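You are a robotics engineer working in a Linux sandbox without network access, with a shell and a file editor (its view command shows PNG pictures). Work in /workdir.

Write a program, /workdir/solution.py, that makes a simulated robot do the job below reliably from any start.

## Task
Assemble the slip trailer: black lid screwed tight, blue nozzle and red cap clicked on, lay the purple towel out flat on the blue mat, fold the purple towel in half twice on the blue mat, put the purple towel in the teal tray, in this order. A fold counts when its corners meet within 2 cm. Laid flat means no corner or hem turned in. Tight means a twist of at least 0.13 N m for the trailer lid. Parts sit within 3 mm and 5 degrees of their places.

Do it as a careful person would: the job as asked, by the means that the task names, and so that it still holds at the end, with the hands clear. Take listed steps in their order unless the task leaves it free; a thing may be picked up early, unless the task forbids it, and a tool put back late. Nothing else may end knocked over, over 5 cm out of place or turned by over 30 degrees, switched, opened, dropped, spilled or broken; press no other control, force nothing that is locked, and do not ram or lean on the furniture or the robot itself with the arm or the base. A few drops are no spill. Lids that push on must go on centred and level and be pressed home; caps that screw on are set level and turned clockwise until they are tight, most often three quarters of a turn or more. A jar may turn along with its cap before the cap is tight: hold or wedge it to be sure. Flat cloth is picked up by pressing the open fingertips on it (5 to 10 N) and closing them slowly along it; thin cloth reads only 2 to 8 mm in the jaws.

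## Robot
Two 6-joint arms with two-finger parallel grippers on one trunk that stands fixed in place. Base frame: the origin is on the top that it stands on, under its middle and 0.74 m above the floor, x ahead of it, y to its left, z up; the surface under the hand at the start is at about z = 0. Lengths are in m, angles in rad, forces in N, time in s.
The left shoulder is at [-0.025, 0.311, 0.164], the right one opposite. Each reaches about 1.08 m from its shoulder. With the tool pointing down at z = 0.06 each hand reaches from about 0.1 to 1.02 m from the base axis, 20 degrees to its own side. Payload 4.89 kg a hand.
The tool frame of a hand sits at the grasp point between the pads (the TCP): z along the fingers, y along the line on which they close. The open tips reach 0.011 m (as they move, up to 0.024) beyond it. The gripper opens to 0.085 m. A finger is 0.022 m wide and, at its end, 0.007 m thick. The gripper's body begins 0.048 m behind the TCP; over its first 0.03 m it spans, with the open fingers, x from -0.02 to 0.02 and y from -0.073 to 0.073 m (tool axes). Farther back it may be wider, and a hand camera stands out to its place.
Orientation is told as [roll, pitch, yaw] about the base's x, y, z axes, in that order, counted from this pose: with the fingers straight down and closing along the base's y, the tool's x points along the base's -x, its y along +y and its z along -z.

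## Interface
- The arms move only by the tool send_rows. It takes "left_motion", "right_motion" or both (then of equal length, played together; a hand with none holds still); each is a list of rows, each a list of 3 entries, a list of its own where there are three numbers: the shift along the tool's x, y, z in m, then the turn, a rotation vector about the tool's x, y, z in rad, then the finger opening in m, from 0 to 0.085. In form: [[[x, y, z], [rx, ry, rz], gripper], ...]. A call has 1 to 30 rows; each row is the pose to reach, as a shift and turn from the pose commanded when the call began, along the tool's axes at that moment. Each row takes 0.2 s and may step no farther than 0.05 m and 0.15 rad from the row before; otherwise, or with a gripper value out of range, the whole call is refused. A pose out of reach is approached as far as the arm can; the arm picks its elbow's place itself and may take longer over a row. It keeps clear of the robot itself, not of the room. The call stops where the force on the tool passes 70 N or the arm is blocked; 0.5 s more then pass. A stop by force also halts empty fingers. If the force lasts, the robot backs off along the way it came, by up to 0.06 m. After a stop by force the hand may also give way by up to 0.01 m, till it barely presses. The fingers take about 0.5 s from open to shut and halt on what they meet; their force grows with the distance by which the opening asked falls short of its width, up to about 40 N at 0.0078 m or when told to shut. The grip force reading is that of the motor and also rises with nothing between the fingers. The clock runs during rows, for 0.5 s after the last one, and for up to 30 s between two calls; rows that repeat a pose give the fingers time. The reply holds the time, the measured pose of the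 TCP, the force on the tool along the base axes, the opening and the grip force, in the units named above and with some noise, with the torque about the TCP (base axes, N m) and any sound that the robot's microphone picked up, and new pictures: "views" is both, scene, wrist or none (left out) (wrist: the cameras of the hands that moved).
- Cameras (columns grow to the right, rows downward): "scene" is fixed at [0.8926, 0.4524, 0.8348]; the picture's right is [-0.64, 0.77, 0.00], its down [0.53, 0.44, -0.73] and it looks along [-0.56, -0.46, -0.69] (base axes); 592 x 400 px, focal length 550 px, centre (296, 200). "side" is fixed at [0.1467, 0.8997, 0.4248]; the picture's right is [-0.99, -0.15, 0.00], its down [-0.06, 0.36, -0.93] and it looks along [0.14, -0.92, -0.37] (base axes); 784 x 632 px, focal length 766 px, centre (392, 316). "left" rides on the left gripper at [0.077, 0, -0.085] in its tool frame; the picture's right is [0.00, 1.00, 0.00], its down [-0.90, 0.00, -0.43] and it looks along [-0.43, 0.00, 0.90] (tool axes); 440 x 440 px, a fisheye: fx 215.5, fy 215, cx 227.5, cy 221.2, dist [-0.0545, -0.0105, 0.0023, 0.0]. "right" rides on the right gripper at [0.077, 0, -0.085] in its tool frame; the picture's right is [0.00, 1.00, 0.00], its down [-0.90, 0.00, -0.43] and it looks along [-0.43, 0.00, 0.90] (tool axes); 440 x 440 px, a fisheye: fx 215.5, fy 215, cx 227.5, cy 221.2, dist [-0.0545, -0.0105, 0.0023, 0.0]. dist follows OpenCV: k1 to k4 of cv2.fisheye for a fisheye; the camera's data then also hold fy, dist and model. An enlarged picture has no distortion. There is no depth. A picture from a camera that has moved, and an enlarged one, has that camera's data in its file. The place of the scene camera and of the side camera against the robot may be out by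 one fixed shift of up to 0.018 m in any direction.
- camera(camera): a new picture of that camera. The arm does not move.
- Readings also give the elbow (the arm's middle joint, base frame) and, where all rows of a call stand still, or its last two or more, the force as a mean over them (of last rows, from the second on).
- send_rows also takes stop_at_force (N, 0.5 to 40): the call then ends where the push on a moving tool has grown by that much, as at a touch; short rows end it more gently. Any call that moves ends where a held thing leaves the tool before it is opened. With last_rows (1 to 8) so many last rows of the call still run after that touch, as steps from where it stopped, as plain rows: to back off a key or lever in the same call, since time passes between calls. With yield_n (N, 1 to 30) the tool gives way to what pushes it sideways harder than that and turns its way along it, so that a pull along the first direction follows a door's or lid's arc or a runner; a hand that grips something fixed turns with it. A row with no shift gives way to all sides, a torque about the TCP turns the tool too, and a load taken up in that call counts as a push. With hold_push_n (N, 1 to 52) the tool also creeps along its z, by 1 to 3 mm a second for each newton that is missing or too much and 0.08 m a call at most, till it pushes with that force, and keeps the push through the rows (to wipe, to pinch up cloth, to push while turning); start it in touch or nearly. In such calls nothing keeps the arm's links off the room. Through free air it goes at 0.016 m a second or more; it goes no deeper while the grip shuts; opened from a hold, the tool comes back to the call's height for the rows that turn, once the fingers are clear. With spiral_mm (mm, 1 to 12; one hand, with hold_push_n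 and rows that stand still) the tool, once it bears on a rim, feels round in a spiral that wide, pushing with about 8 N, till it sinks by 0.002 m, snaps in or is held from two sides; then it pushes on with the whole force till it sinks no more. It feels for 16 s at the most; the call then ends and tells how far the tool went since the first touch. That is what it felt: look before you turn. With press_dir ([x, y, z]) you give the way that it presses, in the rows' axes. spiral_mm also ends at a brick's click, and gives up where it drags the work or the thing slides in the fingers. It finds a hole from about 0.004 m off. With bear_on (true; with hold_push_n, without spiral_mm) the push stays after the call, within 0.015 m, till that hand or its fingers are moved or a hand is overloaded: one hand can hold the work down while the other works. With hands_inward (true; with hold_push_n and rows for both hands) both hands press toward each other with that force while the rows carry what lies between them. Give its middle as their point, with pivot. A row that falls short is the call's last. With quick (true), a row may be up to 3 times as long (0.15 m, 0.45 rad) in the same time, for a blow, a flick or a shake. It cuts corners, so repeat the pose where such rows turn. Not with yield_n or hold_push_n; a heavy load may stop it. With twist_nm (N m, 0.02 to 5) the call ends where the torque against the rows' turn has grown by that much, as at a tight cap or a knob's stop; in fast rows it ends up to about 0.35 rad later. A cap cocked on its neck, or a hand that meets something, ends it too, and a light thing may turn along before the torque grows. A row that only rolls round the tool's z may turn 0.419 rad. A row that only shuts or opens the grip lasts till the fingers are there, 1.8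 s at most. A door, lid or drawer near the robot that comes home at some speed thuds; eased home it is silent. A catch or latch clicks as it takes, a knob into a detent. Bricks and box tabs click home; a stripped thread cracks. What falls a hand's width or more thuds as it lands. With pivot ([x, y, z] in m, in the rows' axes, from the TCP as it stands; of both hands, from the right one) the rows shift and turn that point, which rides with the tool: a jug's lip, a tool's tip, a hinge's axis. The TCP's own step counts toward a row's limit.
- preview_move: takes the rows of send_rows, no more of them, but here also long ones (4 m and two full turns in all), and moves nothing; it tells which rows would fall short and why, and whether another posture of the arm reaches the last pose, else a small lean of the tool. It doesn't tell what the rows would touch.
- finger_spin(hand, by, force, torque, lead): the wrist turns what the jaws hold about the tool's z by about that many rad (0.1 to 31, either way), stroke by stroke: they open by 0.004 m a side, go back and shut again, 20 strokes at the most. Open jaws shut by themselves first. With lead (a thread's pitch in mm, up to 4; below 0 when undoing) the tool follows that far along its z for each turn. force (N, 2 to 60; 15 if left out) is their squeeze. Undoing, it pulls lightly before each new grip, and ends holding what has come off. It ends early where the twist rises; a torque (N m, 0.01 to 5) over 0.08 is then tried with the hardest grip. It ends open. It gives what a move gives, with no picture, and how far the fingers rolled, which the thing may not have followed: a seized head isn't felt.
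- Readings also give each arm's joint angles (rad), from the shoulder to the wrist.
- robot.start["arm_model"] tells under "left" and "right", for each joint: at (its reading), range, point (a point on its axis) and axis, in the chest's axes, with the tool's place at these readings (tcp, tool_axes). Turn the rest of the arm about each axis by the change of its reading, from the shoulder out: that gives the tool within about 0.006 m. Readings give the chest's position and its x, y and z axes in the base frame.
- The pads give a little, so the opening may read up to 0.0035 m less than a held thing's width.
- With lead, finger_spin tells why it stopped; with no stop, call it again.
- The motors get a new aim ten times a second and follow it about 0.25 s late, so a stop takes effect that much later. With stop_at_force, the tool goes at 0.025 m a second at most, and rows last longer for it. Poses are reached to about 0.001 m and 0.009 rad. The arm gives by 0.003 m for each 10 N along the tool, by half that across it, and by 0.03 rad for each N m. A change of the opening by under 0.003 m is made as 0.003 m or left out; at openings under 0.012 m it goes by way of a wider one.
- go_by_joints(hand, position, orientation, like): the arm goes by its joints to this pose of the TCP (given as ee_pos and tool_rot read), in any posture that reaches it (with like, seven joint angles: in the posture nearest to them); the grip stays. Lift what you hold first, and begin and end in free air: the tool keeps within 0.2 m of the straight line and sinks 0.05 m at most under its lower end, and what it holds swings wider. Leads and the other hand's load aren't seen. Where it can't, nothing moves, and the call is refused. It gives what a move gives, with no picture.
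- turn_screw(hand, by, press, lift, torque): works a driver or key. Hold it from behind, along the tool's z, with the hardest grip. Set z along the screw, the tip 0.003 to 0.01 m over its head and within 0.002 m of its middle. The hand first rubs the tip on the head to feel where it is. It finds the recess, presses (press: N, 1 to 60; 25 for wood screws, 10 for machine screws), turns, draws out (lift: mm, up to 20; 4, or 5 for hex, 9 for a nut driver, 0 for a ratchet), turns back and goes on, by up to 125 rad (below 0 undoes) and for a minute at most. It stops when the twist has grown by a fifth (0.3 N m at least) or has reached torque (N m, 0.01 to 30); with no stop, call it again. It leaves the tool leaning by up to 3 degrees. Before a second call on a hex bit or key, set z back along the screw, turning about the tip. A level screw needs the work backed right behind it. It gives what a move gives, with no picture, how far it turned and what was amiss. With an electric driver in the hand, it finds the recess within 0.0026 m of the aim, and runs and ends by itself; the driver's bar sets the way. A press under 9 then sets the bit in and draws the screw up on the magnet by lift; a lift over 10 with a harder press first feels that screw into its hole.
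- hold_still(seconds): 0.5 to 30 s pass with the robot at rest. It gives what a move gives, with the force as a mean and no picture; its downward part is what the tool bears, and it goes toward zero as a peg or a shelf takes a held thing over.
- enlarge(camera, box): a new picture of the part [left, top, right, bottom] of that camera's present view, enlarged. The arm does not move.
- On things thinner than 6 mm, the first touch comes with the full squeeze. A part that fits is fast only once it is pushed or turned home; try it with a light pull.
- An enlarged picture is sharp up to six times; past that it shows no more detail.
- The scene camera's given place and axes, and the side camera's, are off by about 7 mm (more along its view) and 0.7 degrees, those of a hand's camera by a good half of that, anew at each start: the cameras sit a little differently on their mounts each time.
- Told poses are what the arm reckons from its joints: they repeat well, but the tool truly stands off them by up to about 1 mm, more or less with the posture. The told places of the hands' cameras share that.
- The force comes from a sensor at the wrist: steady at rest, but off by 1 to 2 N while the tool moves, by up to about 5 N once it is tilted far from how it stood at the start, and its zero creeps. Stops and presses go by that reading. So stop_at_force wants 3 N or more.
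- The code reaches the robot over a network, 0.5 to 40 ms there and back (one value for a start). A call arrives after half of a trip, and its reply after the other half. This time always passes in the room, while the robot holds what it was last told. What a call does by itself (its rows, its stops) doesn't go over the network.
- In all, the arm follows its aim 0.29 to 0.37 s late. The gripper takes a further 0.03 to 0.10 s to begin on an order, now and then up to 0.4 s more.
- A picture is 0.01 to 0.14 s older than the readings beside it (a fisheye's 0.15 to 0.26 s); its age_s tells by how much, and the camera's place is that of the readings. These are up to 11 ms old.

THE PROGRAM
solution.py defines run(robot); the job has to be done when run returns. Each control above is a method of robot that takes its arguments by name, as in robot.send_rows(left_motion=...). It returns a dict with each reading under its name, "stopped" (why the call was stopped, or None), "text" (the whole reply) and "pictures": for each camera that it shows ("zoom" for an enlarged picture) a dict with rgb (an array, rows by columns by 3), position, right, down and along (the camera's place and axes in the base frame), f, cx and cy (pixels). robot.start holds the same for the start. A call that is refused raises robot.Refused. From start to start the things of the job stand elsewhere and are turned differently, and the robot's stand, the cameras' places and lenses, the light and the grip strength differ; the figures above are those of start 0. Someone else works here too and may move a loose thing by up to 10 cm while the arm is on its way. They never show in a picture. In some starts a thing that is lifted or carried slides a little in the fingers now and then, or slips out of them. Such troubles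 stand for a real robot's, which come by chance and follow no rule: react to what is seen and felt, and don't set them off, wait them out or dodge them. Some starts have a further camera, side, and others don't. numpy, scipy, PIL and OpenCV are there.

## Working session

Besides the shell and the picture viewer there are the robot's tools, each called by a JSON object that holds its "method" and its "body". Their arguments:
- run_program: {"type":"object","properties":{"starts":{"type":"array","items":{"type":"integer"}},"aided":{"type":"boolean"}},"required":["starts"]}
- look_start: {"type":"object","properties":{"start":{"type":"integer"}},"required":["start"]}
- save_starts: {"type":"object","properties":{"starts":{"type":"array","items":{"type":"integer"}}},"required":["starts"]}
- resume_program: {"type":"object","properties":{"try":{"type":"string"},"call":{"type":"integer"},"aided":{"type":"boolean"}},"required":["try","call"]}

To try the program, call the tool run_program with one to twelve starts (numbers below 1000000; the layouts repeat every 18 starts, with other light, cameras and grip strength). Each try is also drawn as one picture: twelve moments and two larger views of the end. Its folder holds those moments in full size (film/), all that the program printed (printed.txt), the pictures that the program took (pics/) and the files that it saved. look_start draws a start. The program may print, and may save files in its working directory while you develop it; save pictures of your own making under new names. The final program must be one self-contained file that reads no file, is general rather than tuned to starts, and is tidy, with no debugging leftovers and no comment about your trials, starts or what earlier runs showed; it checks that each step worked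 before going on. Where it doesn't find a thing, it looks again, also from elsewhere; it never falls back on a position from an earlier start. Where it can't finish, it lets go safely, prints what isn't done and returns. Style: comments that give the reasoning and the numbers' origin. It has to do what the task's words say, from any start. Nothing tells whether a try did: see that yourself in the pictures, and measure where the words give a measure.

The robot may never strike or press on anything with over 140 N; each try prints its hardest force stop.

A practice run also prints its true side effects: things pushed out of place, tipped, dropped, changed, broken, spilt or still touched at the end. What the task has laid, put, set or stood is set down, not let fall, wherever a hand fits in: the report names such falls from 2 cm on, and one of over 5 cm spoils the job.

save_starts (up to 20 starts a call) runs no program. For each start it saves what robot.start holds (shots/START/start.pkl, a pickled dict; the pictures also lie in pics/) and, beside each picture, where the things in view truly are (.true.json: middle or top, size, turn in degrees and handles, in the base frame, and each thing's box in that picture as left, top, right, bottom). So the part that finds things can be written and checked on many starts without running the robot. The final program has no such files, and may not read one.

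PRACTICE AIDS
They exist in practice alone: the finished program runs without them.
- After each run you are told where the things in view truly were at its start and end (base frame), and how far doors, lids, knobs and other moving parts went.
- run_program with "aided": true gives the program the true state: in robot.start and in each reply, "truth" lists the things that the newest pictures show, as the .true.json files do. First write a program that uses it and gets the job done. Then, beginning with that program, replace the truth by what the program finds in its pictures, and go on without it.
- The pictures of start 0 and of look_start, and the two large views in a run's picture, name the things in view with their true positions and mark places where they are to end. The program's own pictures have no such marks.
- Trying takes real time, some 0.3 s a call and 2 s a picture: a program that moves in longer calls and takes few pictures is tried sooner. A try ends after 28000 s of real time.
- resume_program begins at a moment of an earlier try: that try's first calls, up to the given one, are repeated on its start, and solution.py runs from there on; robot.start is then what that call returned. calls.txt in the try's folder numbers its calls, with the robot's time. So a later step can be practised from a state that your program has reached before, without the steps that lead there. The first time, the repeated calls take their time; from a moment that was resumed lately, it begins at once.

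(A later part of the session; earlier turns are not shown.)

{"method": "run_program", "body": {"starts": [271,272,273,274,275,277,279,280,281,282,283,284], "aided": true}}

```text
start 271: the program ran to its end; ended at 588 s after 311 calls; force stops 0; side effects: none; picture: runs/093_start271/film.png
truly, at the start (base frame, m): slip trailer bottle middle [0.511, -0.189, 0.042], turned -31.0 degrees; trailer lid middle [0.213, -0.176, 0.013], turned -91.0 degrees; trailer nozzle middle [0.337, -0.222, 0.007], turned -31.0 degrees; nozzle cap middle [0.248, -0.225, 0.008], turned 94.0 degrees; purple towel middle [0.25, 0.172, 0.021], its own corners [[0.169, 0.154, 0.003], [0.273, 0.248, 0.004], [0.382, 0.155, 0.003], [0.189, 0.075, 0.003]], 29% lying open; blue mat top [0.37, 0.125, 0.0], turned -90.0 degrees; teal tray top [0.42, -0.414, 0.004], turned -75.0 degrees; teal tray middle [0.42, -0.414, 0.02], turned 15.0 degrees
truly, at the end (base frame, m): slip trailer bottle middle [0.511, -0.189, 0.042], turned -31.0 degrees; trailer lid middle [0.213, -0.176, 0.013], turned -91.0 degrees; trailer nozzle middle [0.337, -0.222, 0.007], turned -31.0 degrees; nozzle cap middle [0.248, -0.225, 0.008], turned 94.0 degrees; purple towel middle [0.394, -0.434, 0.016], its own corners [[0.493, -0.486, 0.012], [0.502, -0.465, 0.007], [0.5, -0.471, 0.022], [0.502, -0.473, 0.015]], 27% lying open; blue mat top [0.37, 0.125, 0.0], turned -90.0 degrees; teal tray top [0.42, -0.414, 0.004], turned -75.0 degrees; folded orange t-shirt middle [0.301, 0.55, 0.031], turned -89.0 degrees; teal tray middle [0.42, -0.414, 0.02], turned 15.0 degrees; folded orange t-shirt middle [0.3, 0.542, 0.01], turned -91.0 degrees; orange t-shirt middle [0.605, 0.575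, 0.036], its own corners (two of the hem, then the upper outer ends) [[0.535, 0.573, 0.006], [0.596, 0.574, 0.006], [0.635, 0.479, 0.005], [0.548, 0.656, 0.009]], the middle of its top edge [0.69, 0.577, 0.007], 19% lying open; shirt basket middle [0.6, 0.57, 0.03], turned -90.0 degrees; round sponge middle [0.82, -0.46, 0.134]; clay pat middle [0.81, -0.35, 0.134], turned -81.0 degrees
truly, parts that move: clay scale tare button slides from 0 (shut) to 2 (open) mm: -0 at the start, -0 to -0 on the way, -0 at the end
Mishap: forced f2.
Done.

start 272: the program ran to its end; ended at 539 s after 270 calls; force stops 0; side effects: none; picture: runs/093_start272/film.png
truly, at the start (base frame, m): slip trailer bottle middle [0.579, -0.176, 0.042], turned -90.0 degrees; trailer lid middle [0.358, -0.207, 0.013], turned -66.0 degrees; trailer nozzle middle [0.222, -0.265, 0.007], turned 170.0 degrees; nozzle cap middle [0.487, -0.168, 0.008], turned 136.0 degrees; purple towel middle [0.3, 0.172, 0.021], its own corners [[0.219, 0.154, 0.003], [0.323, 0.248, 0.004], [0.432, 0.155, 0.003], [0.239, 0.074, 0.003]], 29% lying open; blue mat top [0.42, 0.125, 0.0], turned -90.0 degrees; teal tray top [0.451, -0.405, 0.004], turned -76.0 degrees; teal tray middle [0.451, -0.405, 0.02], turned 14.0 degrees; round sponge middle [0.87, -0.46, 0.134]
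truly, at the end (base frame, m): slip trailer bottle middle [0.579, -0.176, 0.042], turned -90.0 degrees; trailer lid middle [0.358, -0.207, 0.013], turned -66.0 degrees; trailer nozzle middle [0.222, -0.265, 0.007], turned 170.0 degrees; nozzle cap middle [0.487, -0.168, 0.008], turned 136.0 degrees; purple towel middle [0.437, -0.451, 0.016], its own corners [[0.543, -0.486, 0.025], [0.546, -0.495, 0.015], [0.537, -0.497, 0.01], [0.54, -0.488, 0.007]], 27% lying open; blue mat top [0.42, 0.125, 0.0], turned -90.0 degrees; teal tray top [0.451, -0.407, 0.004], turned -76.0 degrees; folded orange t-shirt middle [0.351, 0.55, 0.031], turned -89.0 degrees; teal tray middle [0.451, -0.407, 0.02], turned 14.0 degrees; folded orange t-shirt middle [0.35, 0.542, 0.01], turned -91.0 degrees; orange t-shirt middle [0.655, 0.575, 0.036], its own corners (two of the hem, then the upper outer ends) [[0.585, 0.573, 0.006], [0.647, 0.574, 0.006], [0.685, 0.479, 0.005], [0.598, 0.655, 0.009]], the middle of its top edge [0.74, 0.577, 0.007], 19% lying open; shirt basket middle [0.65, 0.57, 0.03], turned -90.0 degrees
truly, parts that move: clay scale tare button slides from 0 (shut) to 2 (open) mm: -0 at the start, -0 to -0 on the way, -0 at the end
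Mishap: forced f1.
Done.

start 273: the program ran to its end; ended at 637 s after 338 calls; force stops 1, the hardest at 70 N; side effects: none; picture: runs/093_start273/film.png
truly, at the start (base frame, m): slip trailer bottle middle [0.501, -0.186, 0.042], turned -41.0 degrees; trailer lid middle [0.402, -0.205, 0.013], turned 78.0 degrees; trailer nozzle middle [0.348, -0.168, 0.007], turned 51.0 degrees; nozzle cap middle [0.301, -0.201, 0.008], turned -13.0 degrees; purple towel middle [0.3, 0.172, 0.021], its own corners [[0.219, 0.154, 0.003], [0.323, 0.248, 0.004], [0.432, 0.155, 0.003], [0.239, 0.074, 0.003]], 29% lying open; blue mat top [0.42, 0.125, 0.0], turned -90.0 degrees; teal tray top [0.417, -0.397, 0.004], turned -77.0 degrees; teal tray middle [0.417, -0.397, 0.02], turned 13.0 degrees; round sponge middle [0.87, -0.46, 0.134]; clay pat middle [0.86, -0.35, 0.134], turned -81.0 degrees
truly, at the end (base frame, m): slip trailer bottle middle [0.501, -0.186, 0.042], turned -41.0 degrees; trailer lid middle [0.402, -0.205, 0.013], turned 78.0 degrees; trailer nozzle middle [0.348, -0.168, 0.007], turned 51.0 degrees; nozzle cap middle [0.301, -0.201, 0.008], turned -13.0 degrees; purple towel middle [0.401, -0.447, 0.016], its own corners [[0.503, -0.492, 0.007], [0.508, -0.481, 0.007], [0.507, -0.479, 0.029], [0.506, -0.492, 0.013]], 27% lying open; blue mat top [0.42, 0.125, 0.0], turned -90.0 degrees; teal tray top [0.418, -0.401, 0.004], turned -77.0 degrees; folded orange t-shirt middle [0.351, 0.55, 0.031], turned -89.0 degrees; teal tray middle [0.418, -0.401, 0.02], turned 13.0 degrees; folded orange t-shirt middle [0.35, 0.542, 0.01], turned -91.0 degrees; orange t-shirt middle [0.655, 0.575, 0.036], its own corners (two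 of the hem, then the upper outer ends) [[0.585, 0.573, 0.006], [0.647, 0.574, 0.006], [0.685, 0.479, 0.005], [0.598, 0.655, 0.009]], the middle of its top edge [0.74, 0.577, 0.007], 19% lying open; shirt basket middle [0.65, 0.57, 0.03], turned -90.0 degrees
truly, parts that move: clay scale tare button slides from 0 (shut) to 2 (open) mm: -0 at the start, -0 to -0 on the way, -0 at the end
Mishap: forced f2.
Done.

start 274: the program ran to its end; ended at 718 s after 359 calls; force stops 0; side effects: none; picture: runs/093_start274/film.png
truly, at the start (base frame, m): slip trailer bottle middle [0.427, -0.225, 0.042], turned -122.0 degrees; trailer lid middle [0.155, -0.22, 0.013], turned -88.0 degrees; trailer nozzle middle [0.309, -0.231, 0.007], turned -28.0 degrees; nozzle cap middle [0.501, -0.227, 0.008], turned 64.0 degrees; purple towel middle [0.25, 0.122, 0.021], its own corners [[0.169, 0.104, 0.003], [0.273, 0.198, 0.004], [0.382, 0.105, 0.003], [0.189, 0.024, 0.003]], 29% lying open; blue mat top [0.37, 0.075, 0.0], turned -90.0 degrees; teal tray top [0.361, -0.448, 0.004], turned -101.0 degrees; teal tray middle [0.361, -0.448, 0.02], turned -11.0 degrees; clay pat middle [0.81, -0.25, 0.134], turned -79.0 degrees
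truly, at the end (base frame, m): slip trailer bottle middle [0.427, -0.225, 0.042], turned -122.0 degrees; trailer lid middle [0.155, -0.22, 0.013], turned -88.0 degrees; trailer nozzle middle [0.309, -0.231, 0.007], turned -28.0 degrees; nozzle cap middle [0.501, -0.227, 0.008], turned 64.0 degrees; purple towel middle [0.322, -0.489, 0.016], its own corners [[0.398, -0.569, 0.011], [0.401, -0.566, 0.007], [0.409, -0.56, 0.029], [0.403, -0.57, 0.03]], 26% lying open; blue mat top [0.37, 0.075, 0.0], turned -90.0 degrees; teal tray top [0.36, -0.451, 0.004], turned -101.0 degrees; folded orange t-shirt middle [0.301, 0.5, 0.031], turned -89.0 degrees; teal tray middle [0.36, -0.451, 0.02], turned -11.0 degrees; folded orange t-shirt middle [0.3, 0.492, 0.01], turned -91.0 degrees; orange t-shirt middle [0.605, 0.525, 0.036], its own corners (two of the hem, then the upper outer ends) [[0.535, 0.523, 0.006], [0.597, 0.524, 0.006], [0.635, 0.429, 0.005], [0.548, 0.605, 0.009]], the middle of its top edge [0.69, 0.527, 0.007], 19% lying open; shirt basket middle [0.6, 0.52, 0.03], turned -90.0 degrees; round sponge middle [0.82, -0.51, 0.134]; clay pat middle [0.81, -0.4, 0.134], turned -81.0 degrees; clay pat middle [0.81, -0.325, 0.134], turned -79.0 degrees
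truly, parts that move: clay scale tare button slides from 0 (shut) to 2 (open) mm: -0 at the start, -0 to -0 on the way, -0 at the end
Mishap: forced f2.
Done.

start 275: the program ran to its end; ended at 540 s after 274 calls; force stops 0; side effects: none; picture: runs/093_start275/film.png
truly, at the start (base frame, m): slip trailer bottle middle [0.235, -0.223, 0.042], turned 10.0 degrees; trailer lid middle [0.553, -0.229, 0.013], turned -9.0 degrees; trailer nozzle middle [0.389, -0.249, 0.007], turned -22.0 degrees; nozzle cap middle [0.485, -0.272, 0.008], turned 161.0 degrees; purple towel middle [0.25, 0.122, 0.021], its own corners [[0.169, 0.104, 0.003], [0.273, 0.198, 0.004], [0.382, 0.105, 0.003], [0.189, 0.024, 0.003]], 29% lying open; blue mat top [0.37, 0.075, 0.0], turned -90.0 degrees; teal tray top [0.339, -0.437, 0.004], turned -84.0 degrees; teal tray middle [0.339, -0.437, 0.02], turned 6.0 degrees; clay pat middle [0.81, -0.25, 0.134], turned -79.0 degrees
truly, at the end (base frame, m): slip trailer bottle middle [0.235, -0.223, 0.042], turned 10.0 degrees; trailer lid middle [0.553, -0.229, 0.013], turned -9.0 degrees; trailer nozzle middle [0.389, -0.249, 0.007], turned -22.0 degrees; nozzle cap middle [0.485, -0.272, 0.008], turned 161.0 degrees; purple towel middle [0.317, -0.481, 0.016], its own corners [[0.421, -0.53, 0.022], [0.409, -0.541, 0.032], [0.412, -0.541, 0.011], [0.409, -0.536, 0.007]], 27% lying open; blue mat top [0.37, 0.075, 0.0], turned -90.0 degrees; teal tray top [0.339, -0.439, 0.004], turned -84.0 degrees; folded orange t-shirt middle [0.301, 0.5, 0.031], turned -89.0 degrees; teal tray middle [0.339, -0.439, 0.02], turned 6.0 degrees; folded orange t-shirt middle [0.3, 0.492, 0.01], turned -91.0 degrees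; orange t-shirt middle [0.605, 0.525, 0.036], its own corners (two of the hem, then the upper outer ends) [[0.535, 0.523, 0.006], [0.597, 0.524, 0.006], [0.635, 0.429, 0.005], [0.548, 0.605, 0.009]], the middle of its top edge [0.69, 0.527, 0.007], 19% lying open; shirt basket middle [0.6, 0.52, 0.03], turned -90.0 degrees; round sponge middle [0.82, -0.51, 0.134]; clay pat middle [0.81, -0.4, 0.134], turned -81.0 degrees; clay pat middle [0.81, -0.325, 0.134], turned -79.0 degrees
truly, parts that move: clay scale tare button slides from 0 (shut) to 2 (open) mm: -0 at the start, -0 to -0 on the way, -0 at the end
Mishap: forced f1.
Done.

start 277: the program ran to its end; ended at 787 s after 394 calls; force stops 0; side effects: none; picture: runs/093_start277/film.png
truly, at the start (base frame, m): slip trailer bottle middle [0.562, -0.212, 0.042], turned -61.0 degrees; trailer lid middle [0.438, -0.245, 0.013], turned -55.0 degrees; trailer nozzle middle [0.335, -0.245, 0.007], turned -90.0 degrees; nozzle cap middle [0.179, -0.233, 0.008], turned -171.0 degrees; purple towel middle [0.3, 0.122, 0.021], its own corners [[0.219, 0.104, 0.003], [0.323, 0.198, 0.004], [0.432, 0.105, 0.003], [0.239, 0.024, 0.003]], 29% lying open; blue mat top [0.42, 0.075, 0.0], turned -90.0 degrees; teal tray top [0.364, -0.431, 0.004], turned -101.0 degrees; teal tray middle [0.364, -0.431, 0.02], turned -11.0 degrees
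truly, at the end (base frame, m): slip trailer bottle middle [0.525, -0.162, 0.042], turned -60.0 degrees; trailer lid middle [0.438, -0.245, 0.013], turned -55.0 degrees; trailer nozzle middle [0.335, -0.245, 0.007], turned -90.0 degrees; nozzle cap middle [0.179, -0.233, 0.008], turned -171.0 degrees; purple towel middle [0.326, -0.484, 0.016], its own corners [[0.408, -0.565, 0.009], [0.407, -0.559, 0.007], [0.407, -0.557, 0.029], [0.412, -0.567, 0.014]], 26% lying open; blue mat top [0.42, 0.075, 0.0], turned -90.0 degrees; teal tray top [0.361, -0.447, 0.004], turned -101.0 degrees; folded orange t-shirt middle [0.351, 0.5, 0.031], turned -89.0 degrees; teal tray middle [0.361, -0.447, 0.02], turned -11.0 degrees; folded orange t-shirt middle [0.35, 0.492, 0.01], turned -91.0 degrees; orange t-shirt middle [0.655, 0.525, 0.036], its own corners (two of the hem, then the upper outer ends) [[0.585, 0.523, 0.006], [0.647, 0.524, 0.006], [0.685, 0.429, 0.005], [0.598, 0.605, 0.009]], the middle of its top edge [0.74, 0.527, 0.007], 19% lying open; shirt basket middle [0.65, 0.52, 0.03], turned -90.0 degrees
truly, parts that move: clay scale tare button slides from 0 (shut) to 2 (open) mm: -0 at the start, -0 to -0 on the way, -0 at the end
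Mishap: forced tray.
Done.

start 279: the program ran to its end; ended at 650 s after 315 calls; force stops 0; side effects: none; picture: runs/093_start279/film.png
truly, at the start (base frame, m): slip trailer bottle middle [0.577, -0.177, 0.042], turned -120.0 degrees; trailer lid middle [0.484, -0.202, 0.013], turned 88.0 degrees; trailer nozzle middle [0.269, -0.23, 0.007], turned -109.0 degrees; nozzle cap middle [0.358, -0.189, 0.008], turned 177.0 degrees; purple towel middle [0.3, 0.172, 0.021], its own corners [[0.219, 0.154, 0.003], [0.323, 0.248, 0.004], [0.432, 0.155, 0.003], [0.239, 0.074, 0.003]], 29% lying open; blue mat top [0.42, 0.125, 0.0], turned -90.0 degrees; teal tray top [0.41, -0.389, 0.004], turned -88.0 degrees; teal tray middle [0.41, -0.389, 0.02], turned 2.0 degrees
truly, at the end (base frame, m): slip trailer bottle middle [0.577, -0.177, 0.042], turned -120.0 degrees; trailer lid middle [0.484, -0.202, 0.013], turned 88.0 degrees; trailer nozzle middle [0.269, -0.23, 0.007], turned -109.0 degrees; nozzle cap middle [0.358, -0.189, 0.008], turned 177.0 degrees; purple towel middle [0.386, -0.433, 0.015], its own corners [[0.483, -0.484, 0.026], [0.478, -0.498, 0.033], [0.478, -0.498, 0.008], [0.479, -0.49, 0.007]], 27% lying open; blue mat top [0.42, 0.125, 0.0], turned -90.0 degrees; teal tray top [0.41, -0.392, 0.004], turned -88.0 degrees; folded orange t-shirt middle [0.351, 0.55, 0.031], turned -89.0 degrees; teal tray middle [0.41, -0.392, 0.02], turned 2.0 degrees; folded orange t-shirt middle [0.35, 0.542, 0.01], turned -91.0 degrees; orange t-shirt middle [0.655, 0.575, 0.036], its own corners (two of the hem, then the upper outer ends) [[0.585, 0.573, 0.006], [0.647, 0.574, 0.006], [0.685, 0.479, 0.005], [0.598, 0.655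, 0.009]], the middle of its top edge [0.74, 0.577, 0.007], 19% lying open; shirt basket middle [0.65, 0.57, 0.03], turned -90.0 degrees
truly, parts that move: clay scale tare button slides from 0 (shut) to 2 (open) mm: -0 at the start, -0 to -0 on the way, -0 at the end
Mishap: forced hung.
Done.

start 280: the program ran to its end; ended at 502 s after 240 calls; force stops 0; side effects: none; picture: runs/093_start280/film.png
truly, at the start (base frame, m): slip trailer bottle middle [0.557, -0.267, 0.042], turned -80.0 degrees; trailer lid middle [0.434, -0.293, 0.013], turned -106.0 degrees; trailer nozzle middle [0.37, -0.292, 0.007], turned -89.0 degrees; nozzle cap middle [0.268, -0.334, 0.008], turned -165.0 degrees; purple towel middle [0.25, 0.072, 0.021], its own corners [[0.169, 0.054, 0.003], [0.273, 0.148, 0.004], [0.382, 0.055, 0.003], [0.189, -0.026, 0.003]], 29% lying open; blue mat top [0.37, 0.025, 0.0], turned -90.0 degrees; teal tray top [0.316, -0.5, 0.004], turned -97.0 degrees; teal tray middle [0.316, -0.5, 0.02], turned -7.0 degrees
truly, at the end (base frame, m): slip trailer bottle middle [0.557, -0.267, 0.042], turned -80.0 degrees; trailer lid middle [0.434, -0.293, 0.013], turned -106.0 degrees; trailer nozzle middle [0.37, -0.292, 0.007], turned -89.0 degrees; nozzle cap middle [0.268, -0.334, 0.008], turned -165.0 degrees; purple towel middle [0.376, 0.204, 0.029], its own corners [[0.449, 0.184, 0.022], [0.44, 0.228, 0.018], [0.405, 0.278, 0.003], [0.423, 0.257, 0.068]], 19% lying open; blue mat top [0.37, 0.025, 0.0], turned -90.0 degrees; teal tray top [0.316, -0.503, 0.004], turned -97.0 degrees; folded orange t-shirt middle [0.301, 0.45, 0.031], turned -89.0 degrees; teal tray middle [0.316, -0.503, 0.02], turned -7.0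 degrees; folded orange t-shirt middle [0.3, 0.442, 0.01], turned -91.0 degrees; orange t-shirt middle [0.605, 0.475, 0.036], its own corners (two of the hem, then the upper outer ends) [[0.535, 0.473, 0.006], [0.597, 0.474, 0.006], [0.635, 0.379, 0.005], [0.548, 0.555, 0.009]], the middle of its top edge [0.69, 0.477, 0.007], 19% lying open; shirt basket middle [0.6, 0.47, 0.03], turned -90.0 degrees; clay pat middle [0.81, -0.45, 0.134], turned -81.0 degrees; round sponge middle [0.82, -0.56, 0.134]; clay pat middle [0.81, -0.375, 0.134], turned -79.0 degrees
truly, parts that move: clay scale tare button slides from 0 (shut) to 2 (open) mm: -0 at the start, -0 to -0 on the way, -0 at the end
Mishap: forced tray.
Mishap: a move ended early (stopped in row 14 (left hand): the held thing left the tool; the commanded pose is now the measured one).
Mishap: the towel is not to be seen.
Not done (the towel is not to be seen): lay the towel out, fold it twice and put it in the tray

start 281: the program ran to its end; ended at 531 s after 284 calls; force stops 0; side effects: none; picture: runs/093_start281/film.png
truly, at the start (base frame, m): slip trailer bottle middle [0.305, -0.176, 0.042], turned -87.0 degrees; trailer lid middle [0.515, -0.187, 0.013], turned -126.0 degrees; trailer nozzle middle [0.214, -0.283, 0.007], turned -98.0 degrees; nozzle cap middle [0.462, -0.167, 0.008], turned 176.0 degrees; purple towel middle [0.3, 0.172, 0.021], its own corners [[0.219, 0.154, 0.003], [0.323, 0.248, 0.004], [0.432, 0.155, 0.003], [0.239, 0.075, 0.003]], 29% lying open; blue mat top [0.42, 0.125, 0.0], turned -90.0 degrees; teal tray top [0.499, -0.397, 0.004], turned -87.0 degrees; teal tray middle [0.499, -0.397, 0.02], turned 3.0 degrees; round sponge middle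 [0.87, -0.46, 0.134]; clay pat middle [0.86, -0.35, 0.134], turned -81.0 degrees; clay pat middle [0.86, -0.275, 0.134], turned -79.0 degrees
truly, at the end (base frame, m): slip trailer bottle middle [0.305, -0.176, 0.042], turned -87.0 degrees; trailer lid middle [0.515, -0.187, 0.013], turned -126.0 degrees; trailer nozzle middle [0.214, -0.283, 0.007], turned -98.0 degrees; nozzle cap middle [0.462, -0.167, 0.008], turned 176.0 degrees; purple towel middle [0.48, -0.443, 0.016], its own corners [[0.581, -0.494, 0.025], [0.571, -0.504, 0.026], [0.57, -0.504, 0.01], [0.578, -0.497, 0.007]], 26% lying open; blue mat top [0.42, 0.125, 0.0], turned -90.0 degrees; teal tray top [0.499, -0.4, 0.004], turned -87.0 degrees; folded orange t-shirt middle [0.351, 0.55, 0.031], turned -89.0 degrees; teal tray middle [0.499, -0.4, 0.02], turned 3.0 degrees; folded orange t-shirt middle [0.35, 0.542, 0.01], turned -91.0 degrees; orange t-shirt middle [0.655, 0.575, 0.036], its own corners (two of the hem, then the upper outer ends) [[0.585, 0.573, 0.006], [0.646, 0.574, 0.006], [0.685, 0.479, 0.005], [0.598, 0.656, 0.009]], the middle of its top edge [0.74, 0.577, 0.007], 19% lying open; shirt basket middle [0.65, 0.57, 0.03], turned -90.0 degrees
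truly, parts that move: clay scale tare button slides from 0 (shut) to 2 (open) mm: -0 at the start, -0 to -0 on the way, -0 at the end
Mishap: forced f1.
Done.

start 282: the program ran to its end; ended at 1163 s after 576 calls; force stops 0; side effects: none; picture: runs/093_start282/film.png
truly, at the start (base frame, m): slip trailer bottle middle [0.412, -0.202, 0.042], turned -40.0 degrees; trailer lid middle [0.564, -0.235, 0.013], turned -45.0 degrees; trailer nozzle middle [0.271, -0.261, 0.007], turned 71.0 degrees; nozzle cap middle [0.481, -0.23, 0.008], turned -109.0 degrees; purple towel middle [0.25, 0.122, 0.021], its own corners [[0.169, 0.104, 0.003], [0.273, 0.198, 0.004], [0.382, 0.105, 0.003], [0.189, 0.024, 0.003]], 29% lying open; blue mat top [0.37, 0.075, 0.0], turned -90.0 degrees; teal tray top [0.459, -0.417, 0.004], turned -92.0 degrees; teal tray middle [0.459, -0.417, 0.02], turned -2.0 degrees; clay pat middle [0.81, -0.25, 0.134], turned -79.0 degrees; clay pat middle [0.81, -0.325, 0.134], turned -79.0 degrees
truly, at the end (base frame, m): slip trailer bottle middle [0.412, -0.202, 0.042], turned -40.0 degrees; trailer lid middle [0.564, -0.235, 0.013], turned -45.0 degrees; trailer nozzle middle [0.271, -0.261, 0.007], turned 71.0 degrees; nozzle cap middle [0.481, -0.23, 0.008], turned -109.0 degrees; purple towel middle [0.425, -0.461, 0.018], its own corners [[0.508, -0.53, 0.007], [0.512, -0.527, 0.011], [0.518, -0.53, 0.016], [0.515, -0.523, 0.028]], 25% lying open; blue mat top [0.37, 0.075, 0.0], turned -90.0 degrees; teal tray top [0.459, -0.42, 0.004], turned -92.0 degrees; teal tray middle [0.459, -0.42, 0.02], turned -2.0 degrees; folded orange t-shirt middle [0.301, 0.5, 0.031], turned -89.0 degrees; folded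 orange t-shirt middle [0.3, 0.492, 0.01], turned -91.0 degrees; orange t-shirt middle [0.605, 0.525, 0.036], its own corners (two of the hem, then the upper outer ends) [[0.535, 0.523, 0.006], [0.597, 0.524, 0.006], [0.635, 0.429, 0.005], [0.548, 0.605, 0.009]], the middle of its top edge [0.69, 0.527, 0.007], 19% lying open; shirt basket middle [0.6, 0.52, 0.03], turned -90.0 degrees; round sponge middle [0.82, -0.51, 0.134]; clay pat middle [0.81, -0.4, 0.134], turned -81.0 degrees; clay pat middle [0.81, -0.325, 0.134], turned -79.0 degrees
truly, parts that move: clay scale tare button slides from 0 (shut) to 2 (open) mm: -0 at the start, -0 to -0 on the way, -0 at the end
Mishap: forced tray.
Mishap: the towel does not lie flat.
Done.

start 283: the program ran to its end; ended at 1444 s after 604 calls; force stops 0; side effects: none; picture: runs/093_start283/film.png
truly, at the start (base frame, m): slip trailer bottle middle [0.547, -0.265, 0.042], turned -45.0 degrees; trailer lid middle [0.442, -0.273, 0.013], turned -2.0 degrees; trailer nozzle middle [0.277, -0.293, 0.007], turned -9.0 degrees; nozzle cap middle [0.166, -0.289, 0.008], turned -148.0 degrees; purple towel middle [0.25, 0.072, 0.021], its own corners [[0.169, 0.054, 0.003], [0.273, 0.148, 0.004], [0.382, 0.055, 0.003], [0.189, -0.025, 0.003]], 29% lying open; blue mat top [0.37, 0.025, 0.0], turned -90.0 degrees; teal tray top [0.312, -0.505, 0.004], turned -89.0 degrees; clay pat middle [0.81, -0.3, 0.134], turned -79.0 degrees; clay pat middle [0.81, -0.375, 0.134], turned -79.0 degrees; clay pat middle [0.81, -0.45, 0.134], turned -81.0 degrees; clay scale tare button middle [0.945, -0.324, 0.139], slid to -0.0 (shut 0.0, open 0.002); round sponge middle [0.82, -0.56, 0.134]; clay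 scale middle [1.0, -0.41, 0.129], turned 180.0 degrees
truly, at the end (base frame, m): slip trailer bottle middle [0.547, -0.265, 0.042], turned -45.0 degrees; trailer lid middle [0.442, -0.273, 0.013], turned -2.0 degrees; trailer nozzle middle [0.277, -0.293, 0.007], turned -9.0 degrees; nozzle cap middle [0.166, -0.289, 0.008], turned -148.0 degrees; purple towel middle [0.402, 0.105, 0.008], its own corners [[0.364, 0.057, 0.003], [0.383, 0.346, 0.003], [0.406, 0.17, 0.003], [0.44, -0.133, 0.003]], 64% lying open; blue mat top [0.37, 0.025, 0.0], turned -90.0 degrees; teal tray top [0.312, -0.505, 0.004], turned -89.0 degrees; folded orange t-shirt middle [0.301, 0.45, 0.031], turned -89.0 degrees; teal tray middle [0.312, -0.505, 0.02], turned 1.0 degrees; folded orange t-shirt middle [0.3, 0.442, 0.01], turned -91.0 degrees; orange t-shirt middle [0.605, 0.475, 0.036], its own corners (two of the hem, then the upper outer ends) [[0.535, 0.473, 0.006], [0.596, 0.474, 0.006], [0.635, 0.379, 0.005], [0.548, 0.556, 0.009]], the middle of its top edge [0.69, 0.477, 0.007], 19% lying open; shirt basket middle [0.6, 0.47, 0.03], turned -90.0 degrees; clay pat middle [0.81, -0.45, 0.134], turned -81.0 degrees; round sponge middle [0.82, -0.56, 0.134]; clay pat middle [0.81, -0.375, 0.134], turned -79.0 degrees
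truly, parts that move: clay scale tare button slides from 0 (shut) to 2 (open) mm: -0 at the start, -0 to -0 on the way, -0 at the end
Mishap: forced hung.
Mishap: no corner of the towel was found.
Mishap: no corner of the towel was found.
Not done (no corner of the towel was found): lay the towel out, fold it twice and put it in the tray

start 284: the program ran to its end; ended at 1326 s after 629 calls; force stops 0; side effects: none; picture: runs/093_start284/film.png
truly, at the start (base frame, m): slip trailer bottle middle [0.384, -0.231, 0.042], turned -91.0 degrees; trailer lid middle [0.245, -0.283, 0.013], turned -71.0 degrees; trailer nozzle middle [0.182, -0.213, 0.007], turned -64.0 degrees; nozzle cap middle [0.114, -0.266, 0.008], turned 71.0 degrees; purple towel middle [0.25, 0.122, 0.021], its own corners [[0.169, 0.104, 0.003], [0.273, 0.198, 0.004], [0.382, 0.105, 0.003], [0.189, 0.024, 0.003]], 29% lying open; blue mat top [0.37, 0.075, 0.0], turned -90.0 degrees; teal tray top [0.409, -0.452, 0.004], turned -94.0 degrees; clay pat middle [0.81, -0.25, 0.134], turned -79.0 degrees; teal tray middle [0.409, -0.452, 0.02], turned -4.0 degrees
truly, at the end (base frame, m): slip trailer bottle middle [0.384, -0.231, 0.042], turned -91.0 degrees; trailer lid middle [0.245, -0.283, 0.013], turned -71.0 degrees; trailer nozzle middle [0.182, -0.213, 0.007], turned -64.0 degrees; nozzle cap middle [0.114, -0.266, 0.008], turned 71.0 degrees; purple towel middle [0.384, -0.497, 0.016], its own corners [[0.477, -0.561, 0.028], [0.473, -0.571, 0.014], [0.466, -0.569, 0.009], [0.476, -0.561, 0.008]], 27% lying open; blue mat top [0.37, 0.075, 0.0], turned -90.0 degrees; teal tray top [0.408, -0.458, 0.004], turned -94.0 degrees; teal tray middle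 [0.408, -0.458, 0.02], turned -4.0 degrees; folded orange t-shirt middle [0.301, 0.5, 0.031], turned -89.0 degrees; folded orange t-shirt middle [0.3, 0.492, 0.01], turned -91.0 degrees; orange t-shirt middle [0.605, 0.525, 0.036], its own corners (two of the hem, then the upper outer ends) [[0.535, 0.523, 0.006], [0.597, 0.524, 0.006], [0.635, 0.429, 0.005], [0.548, 0.605, 0.009]], the middle of its top edge [0.69, 0.527, 0.007], 19% lying open; shirt basket middle [0.6, 0.52, 0.03], turned -90.0 degrees; round sponge middle [0.82, -0.51, 0.134]; clay pat middle [0.81, -0.4, 0.134], turned -81.0 degrees; clay pat middle [0.81, -0.325, 0.134], turned -79.0 degrees
truly, parts that move: clay scale tare button slides from 0 (shut) to 2 (open) mm: -0 at the start, -0 to -0 on the way, -0 at the end
Mishap: forced tray.
Done.
```

```bash
cd /workdir; ls; wc -l fin/*.py; grep -n -E "TRAIL|HEM|TRIED|Done|not done|no corner" runs/093_start283/log.txt | head -80
```

```text
__pycache__
an_carry.py
an_cling.py
an_cyc.py
an_f1.py
an_flat.py
an_flip.py
an_gap.py
an_hook.py
an_post.py
an_redo.py
an_tray.py
b.sh
exp
fin
fin_ctx11
fin_ctx12
fin_ctx13
fin_ctx14
fin_ctx15
fin_ctx8
fin_ctx9
last.sh
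layouts.py
lg.sh
lib.py
lint.py
mkfinal.py
mont.py
off.py
pics
py
q.sh
runs
shots
sol_base1.py
solution.py
src
start0
sum.sh
topmap.py
v
   124 fin/a_geometry.py
   227 fin/b_arms.py
   191 fin/c_views.py
   138 fin/d_shapes.py
    54 fin/dev.py
   197 fin/e_table.py
   250 fin/f_parts.py
   275 fin/g_trailer.py
   302 fin/h_cloth.py
   387 fin/i_towel.py
    64 fin/y_survey.py
  2209 total
38:TRIED left 0.02 0.04 0.0041 26.5
46:TRAIL (array([ 0.4276, -0.182 ,  0.    ]), array([-0.0261, -0.9997, -0.    ])) 0.45686746969819886
56:TRIED right 0.022 0.04 0.0036 27.3
70:HEM True 0.38230182437786253
140:TRIED left 0.02 0.04 0.0112 26.4
148:TRAIL (array([ 0.4545, -0.0061,  0.    ]), array([ 0.6216, -0.7833, -0.    ])) 0.2895709328755335
165:TRIED left 0.02 0.04 0.0056 20.5
173:TRAIL (array([ 0.3911, -0.0335,  0.    ]), array([-0.0764, -0.9971, -0.    ])) 0.3102869178347939
206:TRIED left 0.028 0.04 0.0048 26.9
215:TRAIL (array([ 0.3958, -0.0243,  0.    ]), array([ 0.1347, -0.9909, -0.    ])) 0.30321137195744335
233:TRIED left 0.02 0.04 0.0064 8.2
242:TRAIL (array([ 0.3952, -0.0225,  0.    ]), array([-0.257 , -0.9664, -0.    ])) 0.2984374506851682
258:TRIED left 0.02 0.04 0.0084 25.6
267:TRAIL (array([ 0.4062, -0.0282,  0.    ]), array([ 0.0355, -0.9994, -0.    ])) 0.30478097890256983
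303:TRIED left 0.028 0.04 0.0041 21.9
312:TRAIL (array([ 0.3681, -0.1655,  0.    ]), array([ 0.1812, -0.9834, -0.    ])) 0.44011529828661616
322:TRIED right 0.022 0.04 0.0043 26.5
336:HEM False 0.36146076091961166
370:TRIED left 0.028 0.04 0.0041 26.4
378:TRAIL (array([ 0.4069, -0.1475,  0.    ]), array([ 0.3519, -0.936 , -0.    ])) 0.42132167321445446
413:TRIED left 0.028 0.04 0.0043 26.9
422:TRAIL (array([ 0.4472, -0.1382,  0.    ]), array([ 0.5673, -0.8235, -0.    ])) 0.4148602670906335
428:TROUBLE no corner of the towel was found 
447:TRIED left 0.02 0.04 0.0071 9.8
455:TRAIL (array([ 0.499 , -0.1126,  0.    ]), array([ 0.6956, -0.7184, -0.    ])) 0.4000972849632835
472:TRIED left 0.02 0.04 0.0036 26.6
480:TRAIL (array([ 0.4722, -0.1544,  0.    ]), array([ 0.4471, -0.8945, -0.    ])) 0.43445577954578585
491:TRIED right 0.022 0.04 0.006 26.9
505:HEM False 0.2131040264434452
538:TRIED left 0.028 0.04 0.0043 27.2
546:TRAIL (array([ 0.369 , -0.0836,  0.    ]), array([ 0.1508, -0.9886, -0.    ])) 0.3607476071852852
563:TRIED left 0.02 0.04 0.0043 26.4
572:TRAIL (array([ 0.3506, -0.14  ,  0.    ]), array([ 0.0082, -1.    , -0.    ])) 0.417322718377927
589:TRIED left 0.02 0.04 0.0043 26.9
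598:TRAIL (array([ 0.4437, -0.1626,  0.    ]), array([ 0.1059, -0.9944, -0.    ])) 0.4383629372582636
606:TRIED right 0.022 0.04 0.0043 27.0
620:HEM False 0.24842344088592955
654:TRIED left 0.028 0.04 0.0043 27.1
662:TRAIL (array([ 0.4946, -0.1231,  0.    ]), array([ 0.248 , -0.9688, -0.    ])) 0.4089794303775567
693:TRIED left 0.028 0.04 0.0048 26.4
702:TRAIL (array([ 0.3773, -0.1452,  0.    ]), array([-0.0713, -0.9975, -0.    ])) 0.420840641330932
753:TRIED left 0.04 0.06 0.0048 27.0
762:TRAIL (array([ 0.4384, -0.1444,  0.    ]), array([ 0.0881, -0.9961, -0.    ])) 0.4206451005309502
768:TROUBLE no corner of the towel was found 
```

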